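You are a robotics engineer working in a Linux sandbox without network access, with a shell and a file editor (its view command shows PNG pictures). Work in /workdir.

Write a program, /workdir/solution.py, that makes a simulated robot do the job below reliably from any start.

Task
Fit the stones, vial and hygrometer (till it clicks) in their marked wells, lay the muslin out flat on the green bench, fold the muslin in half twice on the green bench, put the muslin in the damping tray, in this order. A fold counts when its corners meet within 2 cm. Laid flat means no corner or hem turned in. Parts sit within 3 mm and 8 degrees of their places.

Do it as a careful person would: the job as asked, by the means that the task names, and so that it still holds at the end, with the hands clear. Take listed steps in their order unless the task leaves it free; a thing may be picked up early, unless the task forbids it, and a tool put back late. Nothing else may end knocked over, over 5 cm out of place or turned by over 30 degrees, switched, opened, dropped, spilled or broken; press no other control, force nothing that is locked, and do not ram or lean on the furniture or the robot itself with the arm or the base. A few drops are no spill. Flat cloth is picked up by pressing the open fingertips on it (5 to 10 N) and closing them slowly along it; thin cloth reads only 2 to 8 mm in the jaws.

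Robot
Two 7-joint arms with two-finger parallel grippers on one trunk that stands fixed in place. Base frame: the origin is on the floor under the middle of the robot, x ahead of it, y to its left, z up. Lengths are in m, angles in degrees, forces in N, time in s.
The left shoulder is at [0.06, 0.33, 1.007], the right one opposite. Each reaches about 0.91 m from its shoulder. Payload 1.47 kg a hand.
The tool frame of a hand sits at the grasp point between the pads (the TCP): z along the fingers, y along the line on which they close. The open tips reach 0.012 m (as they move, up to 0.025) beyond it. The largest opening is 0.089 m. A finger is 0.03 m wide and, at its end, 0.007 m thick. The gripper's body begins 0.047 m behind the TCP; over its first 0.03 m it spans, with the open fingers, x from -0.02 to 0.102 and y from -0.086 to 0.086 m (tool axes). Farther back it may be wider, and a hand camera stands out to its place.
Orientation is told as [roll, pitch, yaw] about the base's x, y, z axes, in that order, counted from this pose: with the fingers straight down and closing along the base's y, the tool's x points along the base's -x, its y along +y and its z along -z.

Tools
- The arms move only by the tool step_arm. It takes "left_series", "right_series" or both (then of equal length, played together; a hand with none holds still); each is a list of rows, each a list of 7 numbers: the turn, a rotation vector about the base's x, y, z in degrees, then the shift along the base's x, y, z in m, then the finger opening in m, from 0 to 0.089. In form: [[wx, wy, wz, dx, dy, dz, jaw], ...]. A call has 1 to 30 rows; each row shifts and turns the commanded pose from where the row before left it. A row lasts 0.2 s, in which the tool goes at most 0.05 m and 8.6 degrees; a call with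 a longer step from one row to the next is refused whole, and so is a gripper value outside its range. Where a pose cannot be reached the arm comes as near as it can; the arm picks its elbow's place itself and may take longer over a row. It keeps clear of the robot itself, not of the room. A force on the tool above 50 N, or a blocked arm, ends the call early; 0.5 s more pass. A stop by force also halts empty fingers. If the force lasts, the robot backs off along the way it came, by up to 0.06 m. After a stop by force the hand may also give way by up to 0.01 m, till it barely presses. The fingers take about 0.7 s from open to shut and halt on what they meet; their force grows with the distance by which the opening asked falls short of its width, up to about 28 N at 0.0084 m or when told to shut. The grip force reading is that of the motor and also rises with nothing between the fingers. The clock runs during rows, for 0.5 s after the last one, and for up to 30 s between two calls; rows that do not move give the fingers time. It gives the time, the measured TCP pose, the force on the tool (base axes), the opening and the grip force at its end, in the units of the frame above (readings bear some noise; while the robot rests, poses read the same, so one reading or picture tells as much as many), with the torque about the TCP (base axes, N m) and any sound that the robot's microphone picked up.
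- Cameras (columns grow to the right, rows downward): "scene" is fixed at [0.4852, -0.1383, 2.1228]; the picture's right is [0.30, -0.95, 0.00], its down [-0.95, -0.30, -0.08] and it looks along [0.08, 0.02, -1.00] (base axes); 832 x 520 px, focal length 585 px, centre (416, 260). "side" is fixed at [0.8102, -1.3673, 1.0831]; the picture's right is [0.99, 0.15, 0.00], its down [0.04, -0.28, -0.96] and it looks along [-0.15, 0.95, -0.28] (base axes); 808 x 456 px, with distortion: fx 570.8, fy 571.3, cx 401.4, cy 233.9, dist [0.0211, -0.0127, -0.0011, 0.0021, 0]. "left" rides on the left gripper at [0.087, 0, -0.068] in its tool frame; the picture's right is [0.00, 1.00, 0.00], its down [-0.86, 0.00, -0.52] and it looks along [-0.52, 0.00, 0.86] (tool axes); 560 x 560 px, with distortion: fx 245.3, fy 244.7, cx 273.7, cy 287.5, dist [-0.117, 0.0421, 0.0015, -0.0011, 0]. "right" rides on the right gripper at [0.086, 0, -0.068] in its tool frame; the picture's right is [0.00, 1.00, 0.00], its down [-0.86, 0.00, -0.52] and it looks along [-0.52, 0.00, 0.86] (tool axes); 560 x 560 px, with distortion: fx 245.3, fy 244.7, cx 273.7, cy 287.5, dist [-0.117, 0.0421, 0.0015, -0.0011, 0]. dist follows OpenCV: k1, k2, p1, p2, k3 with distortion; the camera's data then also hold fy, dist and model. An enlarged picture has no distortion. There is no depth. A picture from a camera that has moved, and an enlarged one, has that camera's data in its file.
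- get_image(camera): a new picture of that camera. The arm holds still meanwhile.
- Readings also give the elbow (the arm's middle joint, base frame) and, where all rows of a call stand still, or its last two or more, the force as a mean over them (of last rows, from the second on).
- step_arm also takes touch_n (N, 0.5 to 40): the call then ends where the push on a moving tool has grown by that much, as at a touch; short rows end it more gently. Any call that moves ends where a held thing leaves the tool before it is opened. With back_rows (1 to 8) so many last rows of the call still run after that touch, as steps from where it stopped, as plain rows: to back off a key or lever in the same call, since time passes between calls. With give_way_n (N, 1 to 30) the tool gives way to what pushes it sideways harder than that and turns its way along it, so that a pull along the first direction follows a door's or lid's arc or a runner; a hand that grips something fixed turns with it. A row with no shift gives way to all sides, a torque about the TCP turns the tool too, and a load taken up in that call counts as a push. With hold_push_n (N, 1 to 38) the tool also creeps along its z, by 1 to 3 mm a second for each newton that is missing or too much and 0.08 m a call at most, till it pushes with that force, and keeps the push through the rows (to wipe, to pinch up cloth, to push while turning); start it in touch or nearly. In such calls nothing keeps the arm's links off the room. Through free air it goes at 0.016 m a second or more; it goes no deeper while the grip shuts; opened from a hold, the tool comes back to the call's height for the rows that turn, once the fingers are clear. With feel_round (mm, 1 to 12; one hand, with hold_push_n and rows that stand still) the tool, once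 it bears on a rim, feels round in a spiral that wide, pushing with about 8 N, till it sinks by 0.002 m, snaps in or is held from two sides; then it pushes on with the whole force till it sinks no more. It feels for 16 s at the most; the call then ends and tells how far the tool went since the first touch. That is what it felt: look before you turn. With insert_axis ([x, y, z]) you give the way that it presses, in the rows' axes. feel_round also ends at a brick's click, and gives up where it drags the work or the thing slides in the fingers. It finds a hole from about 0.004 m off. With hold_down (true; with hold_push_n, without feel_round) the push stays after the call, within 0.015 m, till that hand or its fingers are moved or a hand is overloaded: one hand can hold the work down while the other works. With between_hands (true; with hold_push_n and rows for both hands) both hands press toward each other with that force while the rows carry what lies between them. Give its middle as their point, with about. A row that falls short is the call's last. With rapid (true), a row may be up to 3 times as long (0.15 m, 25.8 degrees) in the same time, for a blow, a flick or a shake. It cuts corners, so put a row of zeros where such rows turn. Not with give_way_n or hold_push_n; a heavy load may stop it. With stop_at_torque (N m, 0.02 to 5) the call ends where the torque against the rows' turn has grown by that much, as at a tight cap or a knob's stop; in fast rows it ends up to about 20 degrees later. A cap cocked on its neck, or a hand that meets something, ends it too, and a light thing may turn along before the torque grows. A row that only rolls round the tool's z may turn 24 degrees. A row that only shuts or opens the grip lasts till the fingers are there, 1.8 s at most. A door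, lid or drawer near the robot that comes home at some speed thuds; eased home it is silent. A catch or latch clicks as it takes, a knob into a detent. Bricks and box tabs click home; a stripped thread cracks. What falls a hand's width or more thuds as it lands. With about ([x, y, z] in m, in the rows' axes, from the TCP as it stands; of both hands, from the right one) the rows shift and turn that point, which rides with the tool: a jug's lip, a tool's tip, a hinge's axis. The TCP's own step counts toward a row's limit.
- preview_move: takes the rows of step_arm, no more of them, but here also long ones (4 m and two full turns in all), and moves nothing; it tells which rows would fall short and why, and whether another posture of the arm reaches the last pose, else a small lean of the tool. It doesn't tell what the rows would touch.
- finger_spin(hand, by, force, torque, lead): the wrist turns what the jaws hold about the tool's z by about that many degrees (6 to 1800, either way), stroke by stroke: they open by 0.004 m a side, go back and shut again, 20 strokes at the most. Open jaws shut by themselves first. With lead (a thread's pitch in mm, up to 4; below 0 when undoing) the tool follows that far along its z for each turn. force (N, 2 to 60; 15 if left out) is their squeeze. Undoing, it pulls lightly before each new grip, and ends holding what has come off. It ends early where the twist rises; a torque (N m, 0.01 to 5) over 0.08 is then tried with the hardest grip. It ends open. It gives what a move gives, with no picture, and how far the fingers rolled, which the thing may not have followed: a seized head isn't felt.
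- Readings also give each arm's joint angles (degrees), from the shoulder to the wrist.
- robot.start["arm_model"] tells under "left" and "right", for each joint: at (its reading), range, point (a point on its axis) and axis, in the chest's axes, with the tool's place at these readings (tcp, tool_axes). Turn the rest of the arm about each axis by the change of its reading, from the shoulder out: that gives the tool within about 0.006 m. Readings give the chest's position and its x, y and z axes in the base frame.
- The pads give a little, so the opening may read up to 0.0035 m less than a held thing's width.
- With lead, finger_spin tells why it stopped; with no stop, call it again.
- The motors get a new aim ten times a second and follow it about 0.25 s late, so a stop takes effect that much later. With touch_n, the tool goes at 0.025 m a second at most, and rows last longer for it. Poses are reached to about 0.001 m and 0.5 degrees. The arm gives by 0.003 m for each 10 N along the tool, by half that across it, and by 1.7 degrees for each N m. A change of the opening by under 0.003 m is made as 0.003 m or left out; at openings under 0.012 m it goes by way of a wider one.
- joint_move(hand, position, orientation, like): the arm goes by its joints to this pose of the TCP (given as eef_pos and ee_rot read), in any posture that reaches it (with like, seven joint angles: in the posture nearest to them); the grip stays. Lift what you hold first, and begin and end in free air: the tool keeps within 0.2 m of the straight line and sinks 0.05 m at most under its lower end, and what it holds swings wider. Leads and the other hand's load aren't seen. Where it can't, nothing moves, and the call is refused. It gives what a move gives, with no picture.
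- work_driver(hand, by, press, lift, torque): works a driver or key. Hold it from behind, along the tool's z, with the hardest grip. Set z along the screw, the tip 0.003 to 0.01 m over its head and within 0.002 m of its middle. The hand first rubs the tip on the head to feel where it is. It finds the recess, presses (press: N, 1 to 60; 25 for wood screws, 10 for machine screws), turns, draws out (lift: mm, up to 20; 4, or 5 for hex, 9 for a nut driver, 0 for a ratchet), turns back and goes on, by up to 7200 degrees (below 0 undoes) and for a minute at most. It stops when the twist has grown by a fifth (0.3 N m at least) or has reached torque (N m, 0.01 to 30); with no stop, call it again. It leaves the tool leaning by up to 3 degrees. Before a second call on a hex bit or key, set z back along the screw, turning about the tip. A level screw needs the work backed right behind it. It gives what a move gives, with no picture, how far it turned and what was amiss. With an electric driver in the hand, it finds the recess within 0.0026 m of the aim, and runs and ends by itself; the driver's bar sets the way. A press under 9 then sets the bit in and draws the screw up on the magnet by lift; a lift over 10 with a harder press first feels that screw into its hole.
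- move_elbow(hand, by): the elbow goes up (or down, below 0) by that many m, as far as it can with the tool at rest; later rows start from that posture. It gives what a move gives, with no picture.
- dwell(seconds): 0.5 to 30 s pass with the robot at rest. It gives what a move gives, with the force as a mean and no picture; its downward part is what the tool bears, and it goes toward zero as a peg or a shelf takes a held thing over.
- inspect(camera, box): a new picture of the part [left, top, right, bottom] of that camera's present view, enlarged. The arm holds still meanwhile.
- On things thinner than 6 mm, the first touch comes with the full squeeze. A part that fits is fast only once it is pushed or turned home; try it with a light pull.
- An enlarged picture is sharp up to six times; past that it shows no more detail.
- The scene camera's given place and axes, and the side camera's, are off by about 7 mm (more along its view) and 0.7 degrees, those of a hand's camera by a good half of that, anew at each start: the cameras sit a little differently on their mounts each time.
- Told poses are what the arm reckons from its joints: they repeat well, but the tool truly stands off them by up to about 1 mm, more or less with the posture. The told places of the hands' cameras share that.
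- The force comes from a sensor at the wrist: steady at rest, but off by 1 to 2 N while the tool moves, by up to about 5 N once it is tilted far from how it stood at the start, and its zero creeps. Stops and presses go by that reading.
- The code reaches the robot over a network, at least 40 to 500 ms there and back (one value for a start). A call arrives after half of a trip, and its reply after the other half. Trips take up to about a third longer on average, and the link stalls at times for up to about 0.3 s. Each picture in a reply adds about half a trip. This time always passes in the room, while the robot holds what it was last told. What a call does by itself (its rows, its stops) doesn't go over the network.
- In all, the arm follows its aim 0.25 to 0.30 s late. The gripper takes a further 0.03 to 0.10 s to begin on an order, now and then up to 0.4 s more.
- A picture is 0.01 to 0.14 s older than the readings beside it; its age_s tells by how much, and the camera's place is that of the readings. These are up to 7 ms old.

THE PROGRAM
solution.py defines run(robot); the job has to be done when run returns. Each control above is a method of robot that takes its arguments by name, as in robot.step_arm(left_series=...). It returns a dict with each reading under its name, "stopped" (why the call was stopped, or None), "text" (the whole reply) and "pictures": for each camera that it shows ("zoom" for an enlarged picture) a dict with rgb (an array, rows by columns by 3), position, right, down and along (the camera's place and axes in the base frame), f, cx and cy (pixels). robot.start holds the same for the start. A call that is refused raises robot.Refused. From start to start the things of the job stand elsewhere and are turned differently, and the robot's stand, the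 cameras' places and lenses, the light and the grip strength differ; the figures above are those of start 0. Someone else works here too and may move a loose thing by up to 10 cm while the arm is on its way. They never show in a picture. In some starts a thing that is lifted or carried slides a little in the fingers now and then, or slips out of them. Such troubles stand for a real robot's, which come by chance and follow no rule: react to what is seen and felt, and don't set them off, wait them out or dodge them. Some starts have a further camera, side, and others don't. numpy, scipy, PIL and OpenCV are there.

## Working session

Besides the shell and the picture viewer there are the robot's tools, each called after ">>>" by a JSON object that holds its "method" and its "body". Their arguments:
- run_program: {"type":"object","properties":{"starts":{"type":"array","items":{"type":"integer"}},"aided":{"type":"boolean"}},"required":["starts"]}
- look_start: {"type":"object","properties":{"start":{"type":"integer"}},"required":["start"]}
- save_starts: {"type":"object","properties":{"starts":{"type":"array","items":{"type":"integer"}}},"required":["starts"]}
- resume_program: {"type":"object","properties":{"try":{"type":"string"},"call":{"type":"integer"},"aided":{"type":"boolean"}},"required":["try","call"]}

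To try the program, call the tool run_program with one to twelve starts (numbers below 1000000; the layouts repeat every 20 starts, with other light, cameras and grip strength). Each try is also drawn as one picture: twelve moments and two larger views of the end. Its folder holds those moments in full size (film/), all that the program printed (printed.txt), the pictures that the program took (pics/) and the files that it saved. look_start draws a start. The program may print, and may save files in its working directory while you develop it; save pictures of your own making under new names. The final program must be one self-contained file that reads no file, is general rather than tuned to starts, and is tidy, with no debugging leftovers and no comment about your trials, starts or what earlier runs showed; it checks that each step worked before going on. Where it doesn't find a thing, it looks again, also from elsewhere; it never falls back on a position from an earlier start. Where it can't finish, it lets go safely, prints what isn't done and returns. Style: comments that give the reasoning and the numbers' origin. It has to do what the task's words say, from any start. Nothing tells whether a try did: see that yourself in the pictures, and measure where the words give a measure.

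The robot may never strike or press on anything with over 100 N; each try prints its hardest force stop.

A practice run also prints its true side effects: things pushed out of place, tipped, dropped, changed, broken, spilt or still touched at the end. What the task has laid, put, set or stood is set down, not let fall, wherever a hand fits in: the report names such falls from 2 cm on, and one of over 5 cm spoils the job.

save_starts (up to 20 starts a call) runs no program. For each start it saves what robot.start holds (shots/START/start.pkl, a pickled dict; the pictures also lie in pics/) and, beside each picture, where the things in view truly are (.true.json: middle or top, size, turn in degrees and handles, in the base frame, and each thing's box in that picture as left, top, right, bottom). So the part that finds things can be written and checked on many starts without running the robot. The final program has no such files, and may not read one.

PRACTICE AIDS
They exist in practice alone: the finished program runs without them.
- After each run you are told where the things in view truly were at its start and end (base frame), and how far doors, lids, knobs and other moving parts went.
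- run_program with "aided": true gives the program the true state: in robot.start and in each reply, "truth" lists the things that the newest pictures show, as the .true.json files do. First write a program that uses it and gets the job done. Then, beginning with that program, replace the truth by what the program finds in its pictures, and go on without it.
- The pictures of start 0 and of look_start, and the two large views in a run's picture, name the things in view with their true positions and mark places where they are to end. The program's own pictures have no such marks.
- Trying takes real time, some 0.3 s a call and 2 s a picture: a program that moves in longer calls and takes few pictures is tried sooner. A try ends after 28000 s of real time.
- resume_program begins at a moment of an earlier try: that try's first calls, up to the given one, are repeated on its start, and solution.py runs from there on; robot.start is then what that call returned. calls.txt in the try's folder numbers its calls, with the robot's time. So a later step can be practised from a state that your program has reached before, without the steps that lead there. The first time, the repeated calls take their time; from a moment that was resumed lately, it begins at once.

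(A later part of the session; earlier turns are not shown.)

>>> {"method": "run_program", "body": {"starts": [340,341,342,343,344,345,346,347,348,349,350,351], "aided": true}}

```text
start 340: the program ran to its end; ended at 1451 s after 705 calls; force stops 0; side effects: none; picture: runs/046_start340/film.png
truly, at the start (base frame, m): damping tray middle [0.473, -0.455, 0.745], turned -3.0 degrees; clay stone middle [0.413, -0.562, 0.749], turned 177.0 degrees; clay stone middle [0.416, -0.494, 0.749], turned 177.0 degrees; clay stone middle [0.419, -0.426, 0.749], turned 177.0 degrees; water vial middle [0.528, -0.458, 0.774], turned 177.0 degrees; hygrometer middle [0.523, -0.558, 0.748], turned -3.0 degrees; muslin middle [0.637, 0.291, 0.752], its own corners [[0.654, 0.315, 0.734], [0.727, 0.339, 0.746], [0.582, 0.263, 0.768], [0.489, 0.279, 0.734]], 21% lying open; green bench top [0.68, -0.18, 0.73], turned -90.0 degrees; damper top [0.471, -0.498, 0.737], turned -3.0 degrees; filter flannel middle [0.775, -0.653, 0.75], its own corners [[0.763, -0.658, 0.731], [0.698, -0.74, 0.74], [0.728, -0.741, 0.771], [0.898, -0.591, 0.731]], 26% lying open
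truly, at the end (base frame, m): damping tray middle [0.473, -0.455, 0.745], turned -3.0 degrees; clay stone middle [0.471, -0.324, 0.749], turned 177.0 degrees; clay stone middle [0.428, -0.322, 0.749], turned -177.0 degrees; clay stone middle [0.383, -0.319, 0.749], turned 177.0 degrees; water vial middle [0.514, -0.326, 0.774], turned 177.0 degrees; hygrometer middle [0.567, -0.328, 0.748], turned -3.0 degrees; muslin middle [0.427, 0.076, 0.735], its own corners [[0.615, 0.121, 0.733], [0.355, 0.285, 0.74], [0.501, 0.005, 0.731], [0.45, -0.14, 0.731]], 59% lying open; green bench top [0.68, -0.18, 0.73], turned -90.0 degrees; damper top [0.471, -0.498, 0.737], turned -3.0 degrees

start 341: the program ran to its end; ended at 1180 s after 613 calls; force stops 0; side effects: none; picture: runs/046_start341/film.png
truly, at the start (base frame, m): damping tray middle [0.417, -0.452, 0.745], turned -1.0 degrees; clay stone middle [0.361, -0.561, 0.749], turned 179.0 degrees; clay stone middle [0.362, -0.493, 0.749], turned 179.0 degrees; clay stone middle [0.363, -0.425, 0.749], turned 179.0 degrees; water vial middle [0.472, -0.453, 0.774], turned 179.0 degrees; hygrometer middle [0.471, -0.553, 0.748], turned -1.0 degrees; muslin middle [0.603, 0.324, 0.752], its own corners [[0.617, 0.384, 0.731], [0.698, 0.327, 0.743], [0.575, 0.279, 0.753], [0.521, 0.374, 0.731]], 16% lying open; green bench top [0.58, -0.18, 0.73], turned -90.0 degrees; damper top [0.417, -0.495, 0.737], turned -1.0 degrees
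truly, at the end (base frame, m): damping tray middle [0.417, -0.452, 0.745], turned -1.0 degrees; clay stone middle [0.411, -0.321, 0.749], turned 179.0 degrees; clay stone middle [0.367, -0.321, 0.749], turned 179.0 degrees; clay stone middle [0.323, -0.32, 0.749], turned 179.0 degrees; water vial middle [0.454, -0.322, 0.774], turned 179.0 degrees; hygrometer middle [0.507, -0.323, 0.748], turned -1.0 degrees; muslin middle [0.413, 0.102, 0.734], its own corners [[0.551, 0.285, 0.731], [0.383, 0.255, 0.733], [0.388, -0.058, 0.734], [0.552, -0.066, 0.739]], 72% lying open; green bench top [0.58, -0.18, 0.73], turned -90.0 degrees; damper top [0.417, -0.495, 0.737], turned -1.0 degrees; filter flannel middle [0.675, -0.653, 0.75], its own corners [[0.663, -0.658, 0.731], [0.598, -0.74, 0.74], [0.628, -0.741, 0.771], [0.797, -0.591, 0.731]], 26% lying open

start 342: the program ran to its end; ended at 636 s after 336 calls; force stops 0; side effects: none; picture: runs/046_start342/film.png
truly, at the start (base frame, m): damping tray middle [0.374, -0.443, 0.745], turned -172.0 degrees; clay stone middle [0.414, -0.326, 0.749], turned 8.0 degrees; clay stone middle [0.423, -0.394, 0.749], turned 8.0 degrees; clay stone middle [0.432, -0.461, 0.749], turned 8.0 degrees; water vial middle [0.32, -0.45, 0.774], turned 8.0 degrees; hygrometer middle [0.306, -0.351, 0.748], turned -172.0 degrees; muslin middle [0.534, 0.27, 0.747], its own corners [[0.589, 0.259, 0.731], [0.632, 0.229, 0.74], [0.479, 0.326, 0.746], [0.42, 0.321, 0.731]], 23% lying open; green bench top [0.58, -0.18, 0.73], turned -90.0 degrees; damper top [0.368, -0.4, 0.737], turned -172.0 degrees
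truly, at the end (base frame, m): damping tray middle [0.374, -0.443, 0.745], turned -172.0 degrees; clay stone middle [0.399, -0.571, 0.749], turned 8.0 degrees; clay stone middle [0.443, -0.565, 0.749], turned 8.0 degrees; clay stone middle [0.486, -0.56, 0.749], turned 8.0 degrees; water vial middle [0.356, -0.578, 0.774], turned 8.0 degrees; hygrometer middle [0.304, -0.584, 0.748], turned -172.0 degrees; muslin middle [0.354, -0.389, 0.741], its own corners [[0.414, -0.286, 0.742], [0.406, -0.291, 0.74], [0.396, -0.28, 0.738], [0.4, -0.283, 0.741]], 26% lying open; green bench top [0.58, -0.18, 0.73], turned -90.0 degrees; damper top [0.368, -0.4, 0.737], turned -172.0 degrees

start 343: the program ran to its end; ended at 1428 s after 627 calls; force stops 0; side effects: none; picture: runs/046_start343/film.png
truly, at the start (base frame, m): damping tray middle [0.384, -0.423, 0.745], turned -22.0 degrees; clay stone middle [0.292, -0.505, 0.749], turned 158.0 degrees; clay stone middle [0.317, -0.442, 0.749], turned 158.0 degrees; clay stone middle [0.342, -0.379, 0.749], turned 158.0 degrees; water vial middle [0.435, -0.443, 0.774], turned 158.0 degrees; hygrometer middle [0.398, -0.536, 0.748], turned -22.0 degrees; muslin middle [0.52, 0.327, 0.753], its own corners [[0.535, 0.359, 0.737], [0.61, 0.338, 0.753], [0.448, 0.284, 0.757], [0.379, 0.327, 0.733]], 15% lying open; green bench top [0.58, -0.18, 0.73], turned -90.0 degrees; damper top [0.368, -0.463, 0.737], turned -22.0 degrees; filter flannel middle [0.675, -0.653, 0.75], its own corners [[0.663, -0.658, 0.731], [0.598, -0.74, 0.74], [0.628, -0.741, 0.771], [0.798, -0.591, 0.731]], 26% lying open
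truly, at the end (base frame, m): damping tray middle [0.384, -0.423, 0.745], turned -22.0 degrees; clay stone middle [0.425, -0.299, 0.749], turned 158.0 degrees; clay stone middle [0.383, -0.282, 0.749], turned 158.0 degrees; clay stone middle [0.343, -0.266, 0.749], turned 158.0 degrees; water vial middle [0.464, -0.314, 0.774], turned 159.0 degrees; hygrometer middle [0.514, -0.334, 0.748], turned -21.0 degrees; muslin middle [0.602, 0.074, 0.732], its own corners [[0.428, 0.244, 0.731], [0.756, 0.254, 0.741], [0.747, -0.082, 0.731], [0.459, -0.1, 0.747]], 94% lying open; green bench top [0.58, -0.18, 0.73], turned -90.0 degrees; damper top [0.368, -0.463, 0.737], turned -22.0 degrees

start 344: the program ran to its end; ended at 1825 s after 904 calls; force stops 0; side effects: none; picture: runs/046_start344/film.png
truly, at the start (base frame, m): damping tray middle [0.398, -0.531, 0.745], turned -9.0 degrees; clay stone middle [0.327, -0.631, 0.749], turned 171.0 degrees; clay stone middle [0.338, -0.564, 0.749], turned 171.0 degrees; clay stone middle [0.348, -0.497, 0.749], turned 171.0 degrees; water vial middle [0.453, -0.539, 0.774], turned 171.0 degrees; hygrometer middle [0.438, -0.638, 0.748], turned -9.0 degrees; muslin middle [0.543, 0.252, 0.755], its own corners [[0.557, 0.299, 0.731], [0.63, 0.301, 0.748], [0.492, 0.199, 0.755], [0.406, 0.273, 0.731]], 15% lying open; green bench top [0.63, -0.23, 0.73], turned -90.0 degrees; damper top [0.392, -0.573, 0.737], turned -9.0 degrees
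truly, at the end (base frame, m): damping tray middle [0.398, -0.531, 0.745], turned -9.0 degrees; clay stone middle [0.41, -0.401, 0.749], turned 171.0 degrees; clay stone middle [0.366, -0.394, 0.749], turned 171.0 degrees; clay stone middle [0.323, -0.387, 0.749], turned 171.0 degrees; water vial middle [0.453, -0.407, 0.774], turned 179.0 degrees; hygrometer middle [0.505, -0.415, 0.748], turned 19.0 degrees; muslin middle [0.586, 0.034, 0.732], its own corners [[0.424, 0.215, 0.732], [0.748, 0.205, 0.742], [0.751, -0.144, 0.731], [0.419, -0.13, 0.731]], 98% lying open; green bench top [0.63, -0.23, 0.73], turned -90.0 degrees; damper top [0.392, -0.574, 0.737], turned -9.0 degrees; cork tip stand middle [0.785, 0.025, 0.568], turned 90.0 degrees; cigarette case middle [0.83, -0.4, 0.592], turned 90.0 degrees

start 345: the program ran to its end; ended at 1422 s after 663 calls; force stops 0; side effects: none; picture: runs/046_start345/film.png
truly, at the start (base frame, m): damping tray middle [0.411, -0.387, 0.745], turned -176.0 degrees; clay stone middle [0.459, -0.274, 0.749], turned 4.0 degrees; clay stone middle [0.463, -0.342, 0.749], turned 4.0 degrees; clay stone middle [0.467, -0.41, 0.749], turned 4.0 degrees; water vial middle [0.356, -0.391, 0.774], turned 4.0 degrees; hygrometer middle [0.35, -0.291, 0.748], turned -176.0 degrees; muslin middle [0.573, 0.356, 0.751], its own corners [[0.574, 0.389, 0.734], [0.631, 0.44, 0.75], [0.501, 0.337, 0.741], [0.445, 0.294, 0.732]], 19% lying open; green bench top [0.58, -0.13, 0.73], turned -90.0 degrees; damper top [0.408, -0.344, 0.737], turned -176.0 degrees; filter flannel middle [0.675, -0.603, 0.75], its own corners [[0.663, -0.608, 0.731], [0.598, -0.69, 0.74], [0.628, -0.691, 0.771], [0.797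, -0.541, 0.731]], 26% lying open
truly, at the end (base frame, m): damping tray middle [0.411, -0.387, 0.745], turned -176.0 degrees; clay stone middle [0.427, -0.518, 0.749], turned 4.0 degrees; clay stone middle [0.471, -0.515, 0.749], turned 4.0 degrees; clay stone middle [0.516, -0.512, 0.749], turned 4.0 degrees; water vial middle [0.384, -0.52, 0.774], turned 4.0 degrees; hygrometer middle [0.331, -0.523, 0.748], turned -177.0 degrees; muslin middle [0.487, 0.098, 0.732], its own corners [[0.658, -0.071, 0.731], [0.324, -0.075, 0.736], [0.324, 0.273, 0.742], [0.644, 0.272, 0.731]], 98% lying open; green bench top [0.58, -0.13, 0.73], turned -90.0 degrees; damper top [0.408, -0.344, 0.737], turned -176.0 degrees; filter flannel middle [0.675, -0.603, 0.75], its own corners [[0.663, -0.608, 0.731], [0.598, -0.69, 0.74], [0.628, -0.691, 0.771], [0.797, -0.541, 0.731]], 26% lying open

start 346: the program ran to its end; ended at 1194 s after 589 calls; force stops 0; side effects: none; picture: runs/046_start346/film.png
truly, at the start (base frame, m): damping tray middle [0.469, -0.233, 0.745], turned -89.0 degrees; clay stone middle [0.358, -0.18, 0.749], turned 91.0 degrees; clay stone middle [0.426, -0.178, 0.749], turned 91.0 degrees; clay stone middle [0.493, -0.177, 0.749], turned 91.0 degrees; water vial middle [0.47, -0.288, 0.774], turned 91.0 degrees; hygrometer middle [0.37, -0.29, 0.748], turned -89.0 degrees; muslin middle [0.619, 0.326, 0.752], its own corners [[0.662, 0.345, 0.731], [0.721, 0.341, 0.749], [0.565, 0.32, 0.745], [0.517, 0.315, 0.731]], 18% lying open; green bench top [0.68, -0.08, 0.73], turned -90.0 degrees; damper top [0.426, -0.233, 0.737], turned -89.0 degrees
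truly, at the end (base frame, m): damping tray middle [0.469, -0.233, 0.745], turned -89.0 degrees; clay stone middle [0.599, -0.222, 0.749], turned 91.0 degrees; clay stone middle [0.598, -0.178, 0.749], turned 91.0 degrees; clay stone middle [0.597, -0.133, 0.749], turned 93.0 degrees; water vial middle [0.601, -0.265, 0.774], turned 91.0 degrees; hygrometer middle [0.602, -0.318, 0.748], turned -89.0 degrees; muslin middle [0.412, -0.217, 0.74], its own corners [[0.466, -0.121, 0.748], [0.474, -0.12, 0.746], [0.469, -0.117, 0.747], [0.463, -0.117, 0.746]], 26% lying open; green bench top [0.68, -0.08, 0.73], turned -90.0 degrees; damper top [0.426, -0.233, 0.737], turned -89.0 degrees

start 347: the program ran to its end; ended at 1647 s after 792 calls; force stops 0; side effects: none; picture: runs/046_start347/film.png
truly, at the start (base frame, m): damping tray middle [0.39, -0.42, 0.745], turned 163.0 degrees; clay stone middle [0.475, -0.331, 0.749], turned -17.0 degrees; clay stone middle [0.455, -0.396, 0.749], turned -17.0 degrees; clay stone middle [0.435, -0.461, 0.749], turned -17.0 degrees; water vial middle [0.337, -0.404, 0.774], turned -17.0 degrees; hygrometer middle [0.367, -0.308, 0.748], turned 163.0 degrees; muslin middle [0.6, 0.27, 0.755], its own corners [[0.639, 0.279, 0.731], [0.686, 0.296, 0.753], [0.534, 0.265, 0.779], [0.457, 0.288, 0.731]], 16% lying open; green bench top [0.58, -0.18, 0.73], turned -90.0 degrees; damper top [0.403, -0.379, 0.737], turned 163.0 degrees
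truly, at the end (base frame, m): damping tray middle [0.39, -0.42, 0.745], turned 163.0 degrees; clay stone middle [0.359, -0.548, 0.749], turned -17.0 degrees; clay stone middle [0.401, -0.561, 0.749], turned -17.0 degrees; clay stone middle [0.443, -0.574, 0.749], turned -17.0 degrees; water vial middle [0.317, -0.534, 0.774], turned -17.0 degrees; hygrometer middle [0.267, -0.519, 0.748], turned 163.0 degrees; muslin middle [0.426, -0.071, 0.732], its own corners [[0.605, -0.232, 0.734], [0.295, -0.241, 0.734], [0.244, 0.091, 0.731], [0.579, 0.117, 0.731]], 96% lying open; green bench top [0.58, -0.18, 0.73], turned -90.0 degrees; damper top [0.403, -0.379, 0.737], turned 163.0 degrees

start 348: the program ran to its end; ended at 590 s after 316 calls; force stops 0; side effects: none; picture: runs/046_start348/film.png
truly, at the start (base frame, m): damping tray middle [0.374, -0.465, 0.745], turned 19.0 degrees; clay stone middle [0.358, -0.587, 0.749], turned -161.0 degrees; clay stone middle [0.336, -0.523, 0.749], turned -161.0 degrees; clay stone middle [0.313, -0.459, 0.749], turned -161.0 degrees; water vial middle [0.426, -0.447, 0.774], turned -161.0 degrees; hygrometer middle [0.459, -0.541, 0.748], turned 19.0 degrees; muslin middle [0.589, 0.273, 0.752], its own corners [[0.59, 0.324, 0.731], [0.661, 0.332, 0.752], [0.565, 0.206, 0.731], [0.438, 0.266, 0.737]], 18% lying open; green bench top [0.58, -0.18, 0.73], turned -90.0 degrees; damper top [0.388, -0.506, 0.737], turned 19.0 degrees
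truly, at the end (base frame, m): damping tray middle [0.374, -0.465, 0.745], turned 19.0 degrees; clay stone middle [0.323, -0.344, 0.749], turned -161.0 degrees; clay stone middle [0.281, -0.359, 0.749], turned -161.0 degrees; clay stone middle [0.24, -0.373, 0.749], turned -161.0 degrees; water vial middle [0.363, -0.33, 0.774], turned -161.0 degrees; hygrometer middle [0.414, -0.312, 0.748], turned 19.0 degrees; muslin middle [0.379, -0.493, 0.74], its own corners [[0.409, -0.382, 0.743], [0.407, -0.382, 0.738], [0.418, -0.383, 0.739], [0.416, -0.384, 0.74]], 26% lying open; green bench top [0.58, -0.18, 0.73], turned -90.0 degrees; damper top [0.388, -0.506, 0.737], turned 19.0 degrees

start 349: the program ran to its end; ended at 781 s after 468 calls; force stops 0; side effects: none; picture: runs/046_start349/film.png
truly, at the start (base frame, m): damping tray middle [0.467, -0.307, 0.745], turned 57.0 degrees; clay stone middle [0.531, -0.412, 0.749], turned -123.0 degrees; clay stone middle [0.473, -0.375, 0.749], turned -123.0 degrees; clay stone middle [0.416, -0.339, 0.749], turned -123.0 degrees; water vial middle [0.497, -0.26, 0.774], turned -123.0 degrees; hygrometer middle [0.581, -0.314, 0.748], turned 57.0 degrees; muslin middle [0.578, 0.359, 0.75], its own corners [[0.61, 0.372, 0.731], [0.69, 0.347, 0.747], [0.519, 0.392, 0.748], [0.473, 0.418, 0.731]], 20% lying open; green bench top [0.63, -0.13, 0.73], turned -90.0 degrees; damper top [0.504, -0.33, 0.737], turned 57.0 degrees
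truly, at the end (base frame, m): damping tray middle [0.468, -0.307, 0.745], turned 57.0 degrees; clay stone middle [0.353, -0.243, 0.749], turned -123.0 degrees; clay stone middle [0.329, -0.279, 0.749], turned -123.0 degrees; clay stone middle [0.306, -0.317, 0.749], turned -123.0 degrees; water vial middle [0.376, -0.206, 0.774], turned -129.0 degrees; hygrometer middle [0.405, -0.162, 0.748], turned 57.0 degrees; muslin middle [0.506, -0.324, 0.74], its own corners [[0.487, -0.207, 0.742], [0.481, -0.215, 0.747], [0.48, -0.213, 0.738], [0.493, -0.21, 0.74]], 26% lying open; green bench top [0.63, -0.13, 0.73], turned -90.0 degrees; damper top [0.504, -0.33, 0.737], turned 57.0 degrees

start 350: the program ran to its end; ended at 847 s after 460 calls; force stops 0; side effects: none; picture: runs/046_start350/film.png
truly, at the start (base frame, m): damping tray middle [0.421, -0.522, 0.745], turned 7.0 degrees; clay stone middle [0.379, -0.637, 0.749], turned -173.0 degrees; clay stone middle [0.371, -0.57, 0.749], turned -173.0 degrees; clay stone middle [0.363, -0.502, 0.749], turned -173.0 degrees; water vial middle [0.476, -0.515, 0.774], turned -173.0 degrees; hygrometer middle [0.487, -0.615, 0.748], turned 7.0 degrees; muslin middle [0.532, 0.191, 0.753], its own corners [[0.534, 0.229, 0.732], [0.619, 0.226, 0.74], [0.502, 0.145, 0.765], [0.386, 0.171, 0.733]], 17% lying open; green bench top [0.58, -0.23, 0.73], turned -90.0 degrees; damper top [0.426, -0.564, 0.737], turned 7.0 degrees
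truly, at the end (base frame, m): damping tray middle [0.421, -0.522, 0.745], turned 7.0 degrees; clay stone middle [0.398, -0.393, 0.749], turned -173.0 degrees; clay stone middle [0.354, -0.397, 0.749], turned -173.0 degrees; clay stone middle [0.31, -0.402, 0.749], turned -173.0 degrees; water vial middle [0.44, -0.387, 0.774], turned -173.0 degrees; hygrometer middle [0.493, -0.381, 0.748], turned 7.0 degrees; muslin middle [0.418, -0.553, 0.74], its own corners [[0.483, -0.453, 0.738], [0.473, -0.453, 0.738], [0.469, -0.457, 0.746], [0.474, -0.457, 0.741]], 26% lying open; green bench top [0.58, -0.23, 0.73], turned -90.0 degrees; damper top [0.426, -0.564, 0.737], turned 7.0 degrees

start 351: the program ran to its end; ended at 1187 s after 667 calls; force stops 0; side effects: none; picture: runs/046_start351/film.png
truly, at the start (base frame, m): damping tray middle [0.342, -0.477, 0.745], turned -172.0 degrees; clay stone middle [0.382, -0.361, 0.749], turned 8.0 degrees; clay stone middle [0.391, -0.428, 0.749], turned 8.0 degrees; clay stone middle [0.4, -0.495, 0.749], turned 8.0 degrees; water vial middle [0.287, -0.484, 0.774], turned 8.0 degrees; hygrometer middle [0.274, -0.385, 0.748], turned -172.0 degrees; muslin middle [0.562, 0.202, 0.75], its own corners [[0.598, 0.223, 0.731], [0.677, 0.186, 0.739], [0.484, 0.232, 0.757], [0.437, 0.257, 0.731]], 22% lying open; green bench top [0.58, -0.23, 0.73], turned -90.0 degrees; damper top [0.336, -0.434, 0.737], turned -172.0 degrees
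truly, at the end (base frame, m): damping tray middle [0.342, -0.477, 0.745], turned -172.0 degrees; clay stone middle [0.367, -0.606, 0.749], turned 8.0 degrees; clay stone middle [0.41, -0.6, 0.749], turned 2.0 degrees; clay stone middle [0.454, -0.594, 0.749], turned 8.0 degrees; water vial middle [0.324, -0.611, 0.774], turned 8.0 degrees; hygrometer middle [0.272, -0.619, 0.748], turned -172.0 degrees; muslin middle [0.448, 0.098, 0.734], its own corners [[0.427, 0.26, 0.732], [0.571, 0.253, 0.73], [0.591, -0.081, 0.731], [0.399, -0.053, 0.736]], 73% lying open; green bench top [0.58, -0.23, 0.73], turned -90.0 degrees; damper top [0.336, -0.434, 0.737], turned -172.0 degrees; filter flannel middle [0.675, -0.703, 0.75], its own corners [[0.663, -0.708, 0.731], [0.598, -0.79, 0.74], [0.628, -0.791, 0.771], [0.798, -0.641, 0.731]], 26% lying open
```

```bash
cd /workdir; cat > dev/lg2.sh <<'E'
#!/bin/sh
for d in runs/$1; do echo "== $d"; grep -E "^LOOK|excess|inside|LOST|STOP|Stopped|Error|NOHEM| tip h" $d/log.txt | sed 's/LOOK //; s/ size / s/; s/ gaps / g/; s/ skew / k/; s/, /,/g; s/ dent / d/; s/ z / z/; s/ true \[/ T[/; s/ err .*//; s/   tip /  ^/; s/ blunt / b/; s/ true z/ z/' | awk '{ if ($0 ~ /a0\.[0-7]/ && $0 !~ /fold|tray/) { sub(/ s\[.*/, ""); sub(/ t[0-9]+ a/, " "); sub(/ [0-9.]+$/, ""); printf "%s | ", $0 } else if ($0 ~ /^  \^/) printf "%s;", $0; else printf "\n%s", $0 }' ; echo; done
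E
chmod +x dev/lg2.sh; dev/lg2.sh '046_start34[0-5]'
```

```text
== runs/046_start340
1  0.21 | 2 one 0.35 | 3 rough< 0.40 | 4 rough> 0.62 | 
5 rough< t371 a0.94 0.92 s[325,333,343,336] g[9,36,1,14] k[14,90,2,37] d14 z5 T[291,293,314,318,388,467]
6 wfr t389 a0.95 0.93 s[327,332,348,338] g[11,35,2,13] k[12,90,1,34] d14 z5 T[292,298,318,319,389,473]
7 wnl t406 a0.98 0.96 s[335,325,349,354] g[8,33,0,8] k[9,90,0,12] d12 z5 T[290,302,327,343,411,477]
8 wnr t423 a0.99 0.96 s[337,325,351,353] g[5,33,0,8] k[3,90,0,11] d11 z5 T[289,305,332,343,410,482]
9 wfr t440 a0.98 0.96 s[338,323,349,354] g[5,33,0,8] k[1,90,2,9] d10 z5 T[288,303,333,343,409,482]10 flip> 0.74 | 11 wnl wnr 0.74 | 
12 hem< t547 a0.95 0.92 s[311,357,334,336] g[19,0,11,2] k[90,2,7,6] d4 z8 T[282,312,335,351,434,467]
13 wnr t564 a0.97 0.94 s[338,335,319,354] g[6,0,9,2] k[22,2,6,8] d4 z26 T[311,321,335,352,457,473]
14 wnr t581 a0.97 0.95 s[339,334,322,354] g[6,0,8,2] k[24,2,6,5] d3 z26 T[315,320,334,351,456,475]
15 wfl t600 a0.97 0.94 s[337,334,322,354] g[6,0,8,2] k[23,2,4,5] d3 z26 T[315,320,334,352,457,475]
16 hem> t640 a1.02 0.99 s[332,338,355,359] g[22,6,2,1] k[90,8,5,1] d2 z28 T[312,329,335,354,450,488]
17 wnr t658 a1.02 0.99 s[332,338,353,359] g[15,7,2,2] k[37,9,4,1] d2 z28 T[319,333,337,355,462,488]
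18 wnr t676 a1.02 0.99 s[333,338,351,360] g[14,6,2,3] k[39,10,5,3] d2 z28 T[318,333,338,354,462,487]19 flip< 0.73 | 20 wfr wfl 0.73 | 
21 hem> t781 a1.00 0.98 s[335,335,343,353] g[4,11,1,7] k[1,35,2,1] d4 z3 T[316,328,329,351,454,482]
22 wfr t797 a1.00 0.98 s[333,337,343,354] g[4,10,1,7] k[1,37,0,0] d5 z3 T[315,329,330,351,454,482]
23 hem< t836 a1.00 0.98 s[335,330,348,356] g[1,11,1,5] k[2,37,2,4] d3 z8 T[315,332,334,348,452,487]
24 wfr t851 a1.00 0.98 s[338,329,350,354] g[3,11,0,6] k[5,34,2,4] d3 z8 T[314,333,335,348,453,487]25 flip> 0.75 | 26 wnl wnr 0.75 | 
27 hem< t960 a0.93 0.92 s[323,297,342,359] g[1,13,12,0] k[8,90,13,8] d30 z3 T[303,329,330,350,460,466]
28 quart> t1002 a0.97 0.95 s[328,323,358,346] g[10,19,4,7] k[2,25,9,8] d6 z5 T[313,321,329,350,445,481]
29 wfr t1020 a0.99 0.97 s[325,330,357,351] g[9,1,3,7] k[0,4,3,8] d5 z17 T[319,333,338,351,464,484]  ^h-2 b1.17 1.38 z1 in-7;  ^h-1 b1.34 1.27 z1 in-10;  ^h13 b1.97 2.01 z16 in-8;  ^h-3 b1.04 1.09 z1 in13;
30 Pnl Pnr Pfr Pfl t1104 a1.00 0.98 s[330,334,356,346] g[2,0,3,3] k[4,3,1,1] d3 z16 T[324,335,340,355,471,486]
31 T t1120 a1.01 0.98 s[332,334,356,349] g[2,0,2,2] k[4,9,1,3] d2 z12 T[328,335,344,355,477,487]  ^h9 b1.50 1.54 z12 in-21;
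32 Pfr t1143 a1.01 0.99 s[330,333,354,354] g[1,0,2,2] k[3,9,2,1] d3 z12 T[331,335,348,355,479,489]
33 T t1160 a1.01 0.99 s[332,332,355,353] g[1,0,2,2] k[3,7,1,1] d3 z12 T[331,335,346,355,478,489]  ^h-0 b3.55 3.63 z7 in-34;
34 Pfr t1183 a1.00 0.98 s[332,331,354,356] g[1,17,3,2] k[4,31,2,3] d8 z7 T[326,332,335,355,464,489]
35 T t1200 a1.01 0.99 s[334,331,355,354] g[1,5,3,2] k[4,1,1,1] d3 z13 T[330,335,341,355,473,489]  ^h11 b1.79 1.86 z13 in-33;
36 Pfr t1220 a1.01 0.99 s[334,331,353,356] g[2,4,3,1] k[1,0,1,0] d4 z13 T[329,335,343,355,475,489]
37  t1222 a1.01 0.99 s[333,331,353,356] g[2,5,3,2] k[3,0,2,1] d4 z13 T[329,335,343,355,475,489]
38 fold1 t1268 a0.51 0.52 s[170,166,357,356] g[2,4,0,3] k[2,3,9,4] d2 z18 T[3,23,341,344,357,360]
   excess [[5.0,4.0],[1.0,3.0]]
39 fold2 t1290 a0.49 0.48 s[169,166,355,328] g[0,12,7,1] k[1,4,9,4] d7 z18 T[3,22,338,339,353,355]
   STOP 1300.8 stopped in row 8 (right hand): the held thing left the tool; the commanded pose is now the measured one40  0.49 | 41  0.29 | 
   excess [[-4.0,39.0],[17.0,7.0]]42  0.29 | 43 one 0.54 | 
Stopped: the muslin would not lie flat. Not done: lay the muslin out flat; fold it twice; put it in the tray.
== runs/046_start341
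1  0.16 | 2 one 0.30 | 3 rough> 0.44 | 4 rough> 0.44 | 5 rough< 0.37 | 6 rough> 0.48 | 7 rough< 0.47 | 8 rough< 0.47 | 9 rough> 0.48 | 10 one 0.38 | 11 rough> 0.41 | 12 rough> 0.47 | 13 rough> 0.45 | 14 rough> 0.41 | 15  0.39 | 16 one 0.34 | 17 rough> 0.38 | 18 rough< 0.50 | 19 rough> 0.58 | 
   STOP 840.4 stopped in row 10 (left hand): the held thing left the tool; the commanded pose is now the measured one
   LOST None [0.0,0.0065]20 rough< 0.18 | 21 one 0.25 | 22  0.25 | 23 rough< 0.46 | 
24 rough> t967 a0.88 0.85 s[337,313,294,359] g[16,22,21,9] k[13,7,53,2] d15 z16 T[263,281,320,336,404,439]
   NOHEM False True
25 hem< t1005 a0.96 0.94 s[337,331,322,355] g[8,10,7,4] k[30,0,1,1] d13 z4 T[313,314,339,345,445,483]
26 wnr t1020 a0.97 0.94 s[331,329,351,339] g[5,9,5,1] k[28,0,0,3] d7 z6 T[317,318,339,343,447,485]
27 wfr t1034 a0.95 0.92 s[334,323,343,335] g[3,6,4,3] k[25,4,0,5] d9 z6 T[311,319,339,343,441,486]
28 wnr t1050 a0.99 0.95 s[332,328,354,349] g[7,4,3,3] k[30,3,2,4] d4 z7 T[322,325,340,344,451,489]
29 hem> t1090 a0.97 0.94 s[330,323,350,346] g[8,10,0,0] k[24,21,3,3] d4 z8 T[318,321,338,346,459,477]
30 wfr t1106 a0.97 0.93 s[328,326,343,348] g[8,1,0,2] k[22,5,2,3] d4 z8 T[321,322,341,345,458,482]
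31 wnr t1123 a0.99 0.95 s[328,327,350,353] g[10,3,0,0] k[29,6,0,2] d4 z7 T[321,328,340,348,463,482]32 flip< 0.74 | 
Stopped: the muslin would not lie flat. Not done: lay the muslin out flat; fold it twice; put it in the tray.
== runs/046_start342
1  0.24 | 2 one 0.34 | 3 one 0.41 | 4 rough> 0.49 | 5 rough< 0.53 | 
6 rough> t407 a0.98 0.96 s[330,327,356,347] g[3,9,9,13] k[0,9,10,2] d5 z7 T[318,332,334,344,466,473]  ^h4 b1.46 1.39 z8 in1;  ^h-1 b1.23 1.23 z1 in-1;  ^h-0 b1.20 1.25 z1 in-1;  ^h-2 b1.17 1.15 z1 in-3;
7 Pnl Pnr Pfr Pfl t488 a0.99 0.96 s[334,330,351,347] g[0,3,3,6] k[5,4,0,2] d5 z8 T[326,335,347,351,480,482]
8 fold1 t530 a0.52 0.49 s[178,178,339,343] g[6,8,2,4] k[4,11,1,0] d2 z1 T[4,12,330,333,336,339]
   excess [[1.0,8.0],[1.0,12.0]]
9 fold2 t589 a0.27 0.26 s[170,179,184,179] g[2,7,8,3] k[1,23,19,0] d1 z4 T[11,11,13,13,18,24]
   excess [[4.0,7.0],[14.0,2.0]]
10 tray t634 a0.25 0.26 s[161,179,170,177] g[3,6,10,0] k[6,11,24,25] d2 z12 T[6,10,10,14,15,19]
   inside -0.007
   excess [[-4.0,-6.0],[13.0,1.0]]
== runs/046_start343
1  0.16 | 2 one 0.28 | 3 one 0.30 | 4 rough> 0.43 | 5 rough> 0.44 | 6 rough< 0.46 | 7 rough> 0.55 | 8 rough< 0.60 | 9 rough< 0.53 | 10 rough> 0.65 | 11 quart< 0.64 | 
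   STOP 697.5 stopped in row 1 (left hand): the held thing left the tool; the commanded pose is now the measured one12  0.63 | 13 hem> 0.75 | 
14 hem> t802 a0.80 0.77 s[269,343,294,331] g[10,26,2,24] k[39,37,4,90] d9 z3 T[176,214,294,305,331,353]
15  t833 a0.82 0.79 s[268,347,311,334] g[9,41,9,27] k[42,90,11,90] d29 z3 T[189,220,284,301,343,347]16 flip< 0.51 | 17 rough< 0.39 | 18 rough< 0.49 | 19 rough> 0.64 | 20 hem> 0.68 | 21 hem> 0.63 | 
22 hem< t1131 a0.94 0.91 s[329,320,341,344] g[19,12,30,0] k[26,15,90,7] d12 z3 T[289,292,307,310,383,460]
23 wfl t1151 a0.94 0.92 s[335,325,338,335] g[18,10,20,0] k[30,15,20,6] d5 z3 T[297,300,304,306,387,463]
24 wfl t1172 a0.95 0.92 s[334,326,336,343] g[19,8,27,0] k[29,15,90,7] d7 z3 T[296,300,301,306,384,462]
25 wnr t1191 a0.96 0.92 s[336,327,340,341] g[19,9,27,0] k[39,15,90,4] d7 z3 T[298,301,301,304,384,464]
26 wfr t1209 a0.96 0.93 s[334,327,340,342] g[19,3,27,0] k[37,4,90,4] d7 z3 T[301,301,301,310,384,470]
   NOHEM True False27 flip> 0.74 | 28 wnl wnr 0.74 | 
29 hem< t1327 a0.93 0.9 s[312,335,330,349] g[14,22,4,10] k[8,51,4,28] d3 z21 T[251,306,316,331,414,435]
30 wfr t1344 a0.93 0.9 s[313,333,327,351] g[15,2,5,10] k[6,1,4,30] d4 z18 T[252,322,328,331,434,435]
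31 wnr t1364 a0.92 0.89 s[309,327,329,347] g[11,1,5,10] k[7,2,1,34] d3 z18 T[251,321,327,328,426,441]
32 quart> t1410 a0.94 0.9 s[322,332,333,335] g[10,5,0,4] k[37,12,6,3] d6 z11 T[278,324,326,337,437,457]
Stopped: the muslin would not lie flat. Not done: lay the muslin out flat; fold it twice; put it in the tray.
== runs/046_start344

   STOP 205.2 stopped in row 8 (right hand): the held thing left the tool; the commanded pose is now the measured one
LOST hygrometer
   STOP 222.9 stopped in row 4 (right hand): the held thing left the tool; the commanded pose is now the measured one
LOST hygrometer
   STOP 239.1 stopped in row 2 (right hand): the held thing left the tool; the commanded pose is now the measured one
   STOP 255.1 stopped in row 2 (right hand): the held thing left the tool; the commanded pose is now the measured one
   STOP 273.0 stopped in row 2 (right hand): the held thing left the tool; the commanded pose is now the measured one1  0.16 | 2 one 0.29 | 3 one 0.41 | 4  0.41 | 5 rough> 0.55 | 
6 rough< t542 a0.84 0.81 s[290,337,338,304] g[15,20,32,13] k[17,4,90,40] d16 z2 T[184,248,301,319,335,396]
   NOHEM False True
7 hem> t582 a0.91 0.89 s[350,289,354,323] g[13,15,24,24] k[13,33,20,45] d16 z5 T[182,275,316,321,371,390]8 flip< 0.67 | 9 wfr wfl 0.67 | 
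10 hem> t687 a0.99 0.97 s[332,329,355,347] g[3,3,0,2] k[7,3,5,3] d4 z8 T[328,333,338,351,474,481]  ^h0 b1.42 1.38 z1 in-12;  ^h-1 b1.28 1.20 z1 in-3;  ^h-2 b1.28 1.32 z2 in7;  ^h0 b1.18 1.18 z3 in-2;
11 Pnr Pfr Pfl Pnl t770 a1.00 0.98 s[328,335,348,355] g[0,2,0,2] k[4,7,1,4] d4 z3 T[336,337,348,353,482,489]
12 fold1 t811 a0.52 0.49 s[169,168,354,359] g[1,1,3,0] k[0,1,1,1] d2 z5 T[3,5,351,353,354,356]
   excess [[4.0,1.0],[3.0,6.0]]
   STOP 822.6 stopped in row 1 (right hand): the held thing left the tool; the commanded pose is now the measured one
13 fold2 t833 a0.52 0.49 s[169,169,353,359] g[1,1,3,0] k[3,0,0,3] d1 z5 T[3,5,351,352,354,355]14  0.48 | 
   STOP 870.5 stopped in row 9 (right hand): the held thing left the tool; the commanded pose is now the measured one15  0.29 | 
   excess [[10.0,13.0],[5.0,27.0]]16  0.29 | 17 one 0.47 | 18 rough> 0.56 | 
19 hem< t1027 a0.96 0.94 s[339,321,356,328] g[3,4,7,0] k[6,8,19,0] d11 z6 T[312,330,333,352,451,486]
20 wfl t1043 a0.96 0.93 s[341,317,357,329] g[4,5,3,0] k[8,10,6,2] d10 z6 T[312,332,333,352,453,486]  ^h-3 b1.30 1.31 z1 in-5;  ^h0 b1.34 1.35 z3 in-1;  ^h1 b0.96 0.93 z2 in1;  ^h1 b1.39 1.50 z4 in-20;
21 Pnl Pnr Pfr Pfl t1128 a0.99 0.96 s[328,329,354,349] g[0,0,1,0] k[2,12,4,0] d3 z4 T[332,334,347,352,473,492]
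22 fold1 t1168 a0.52 0.49 s[169,168,354,362] g[0,3,2,0] k[3,5,0,2] d3 z5 T[8,15,341,348,355,362]
   excess [[4.0,1.0],[2.0,9.0]]
23 fold2 t1214 a0.46 0.44 s[169,169,311,325] g[4,0,0,4] k[2,1,2,0] d3 z5 T[5,17,292,295,308,311]24  0.27 | 
   excess [[17.0,7.0],[1.0,6.0]]25  0.27 | 26 one 0.31 | 27 one 0.25 | 28 one 0.40 | 29 rough> 0.44 | 30 rough> 0.41 | 31 rough< 0.48 | 32 rough> 0.46 | 33 one 0.35 | 34 rough> 0.58 | 
35 hem< t1633 a0.96 0.93 s[329,336,325,355] g[3,15,4,13] k[5,28,6,40] d7 z9 T[308,314,329,338,427,483]
36 wfr t1649 a0.98 0.96 s[332,330,359,335] g[4,2,1,14] k[8,9,5,38] d4 z7 T[313,328,334,338,447,481]
37 wnl t1668 a0.99 0.96 s[333,330,357,339] g[4,2,2,14] k[7,8,5,36] d4 z7 T[314,329,335,336,447,482]
38 hem> t1709 a0.98 0.95 s[332,331,344,350] g[5,1,2,13] k[6,9,14,40] d3 z7 T[310,327,329,349,442,487]
39 wnl t1727 a1.00 0.96 s[334,331,350,351] g[4,1,2,13] k[5,7,13,40] d2 z7 T[313,329,333,349,449,487]40 flip< 0.75 | 41 wfl wfr 0.75 | 
Stopped: the muslin would not lie flat. Not done: lay the muslin out flat; fold it twice; put it in the tray.
== runs/046_start345
1  0.20 | 2 one 0.41 | 3 rough< 0.42 | 4 rough> 0.73 | 
5 quart< t419 a0.99 0.97 s[329,334,342,361] g[0,7,7,5] k[7,11,1,1] d5 z3 T[327,333,337,352,474,480]  ^h-0 b1.14 1.32 z1 in-18;  ^h1 b1.23 1.20 z2 in0;  ^h0 b1.35 1.29 z3 in8;  ^h-1 b1.23 1.23 z2 in6;
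6 Pnr Pfr Pfl Pnl t507 a1.00 0.97 s[329,335,349,354] g[0,1,0,4] k[5,3,4,7] d3 z3 T[328,333,351,356,481,487]
7 fold1 t547 a0.52 0.49 s[178,179,337,345] g[0,2,9,6] k[3,6,14,7] d2 z4 T[7,10,330,337,337,344]
   excess [[1.0,6.0],[2.0,14.0]]
8 fold2 t597 a0.46 0.45 s[178,180,317,292] g[11,0,4,14] k[1,7,31,8] d7 z4 T[1,25,265,266,288,289]9  0.28 | 
   excess [[3.0,4.0],[24.0,14.0]]10  0.28 | 11  0.28 | 12 one 0.21 | 13 one 0.22 | 14 one 0.35 | 15 rough> 0.58 | 16 hem< 0.70 | 
17 hem< t908 a0.99 0.96 s[333,336,355,345] g[21,10,17,2] k[24,10,42,3] d11 z14 T[310,317,317,335,430,473]
18 wnr t926 a0.97 0.93 s[313,340,344,356] g[10,12,19,5] k[2,9,43,5] d8 z15 T[296,318,326,329,424,472]
19 wfl t944 a0.97 0.93 s[316,337,346,352] g[11,12,16,6] k[4,12,40,3] d9 z15 T[296,317,325,331,426,471]
20 wfl t964 a0.97 0.93 s[316,338,347,351] g[11,12,15,6] k[0,10,41,3] d8 z15 T[296,316,325,331,425,471]
21 wfr t980 a0.96 0.93 s[317,337,349,346] g[12,6,15,6] k[1,3,40,6] d9 z15 T[299,316,327,331,425,474]
22 wnr t998 a0.99 0.95 s[325,335,355,347] g[9,5,14,5] k[4,1,40,4] d5 z16 T[311,318,328,339,438,478]23 flip> 0.66 | 24 wnr wnl 0.66 | 
25 hem< t1110 a0.96 0.92 s[342,307,358,344] g[10,6,7,18] k[7,6,5,19] d11 z3 T[285,313,326,334,403,481]
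26 wnl t1129 a0.98 0.95 s[337,318,353,353] g[5,7,6,26] k[6,3,2,13] d10 z4 T[290,312,327,346,414,484]
27 hem> t1170 a0.97 0.94 s[340,307,351,354] g[9,8,1,23] k[7,14,9,90] d15 z3 T[261,320,334,343,417,467]
28 wnl t1189 a0.98 0.95 s[336,314,357,351] g[8,8,0,21] k[9,16,1,13] d14 z2 T[288,322,331,343,423,482]
29 wnr t1208 a0.98 0.95 s[337,313,355,352] g[5,8,0,20] k[7,15,2,11] d15 z3 T[288,325,334,343,423,486]
30 wnl t1226 a0.98 0.95 s[339,313,353,354] g[6,8,0,19] k[7,14,1,11] d14 z4 T[286,324,335,345,423,486]
31 wfr t1244 a0.97 0.95 s[338,317,352,349] g[6,5,0,20] k[7,15,2,9] d16 z4 T[287,325,331,345,423,485]32 flip< 0.74 | 33 wfl wfr 0.74 | 
34 hem> t1346 a1.01 0.98 s[332,340,359,348] g[5,4,13,3] k[10,7,39,6] d2 z9 T[319,329,338,342,455,483]
35 wfl t1363 a1.01 0.98 s[332,339,357,348] g[6,4,12,2] k[9,6,35,6] d3 z9 T[322,329,337,342,457,483]
36 hem< t1405 a1.00 0.98 s[338,328,341,359] g[3,5,13,0] k[3,9,34,26] d3 z12 T[314,334,341,347,466,479]
Stopped: the muslin would not lie flat. Not done: lay the muslin out flat; fold it twice; put it in the tray.
```

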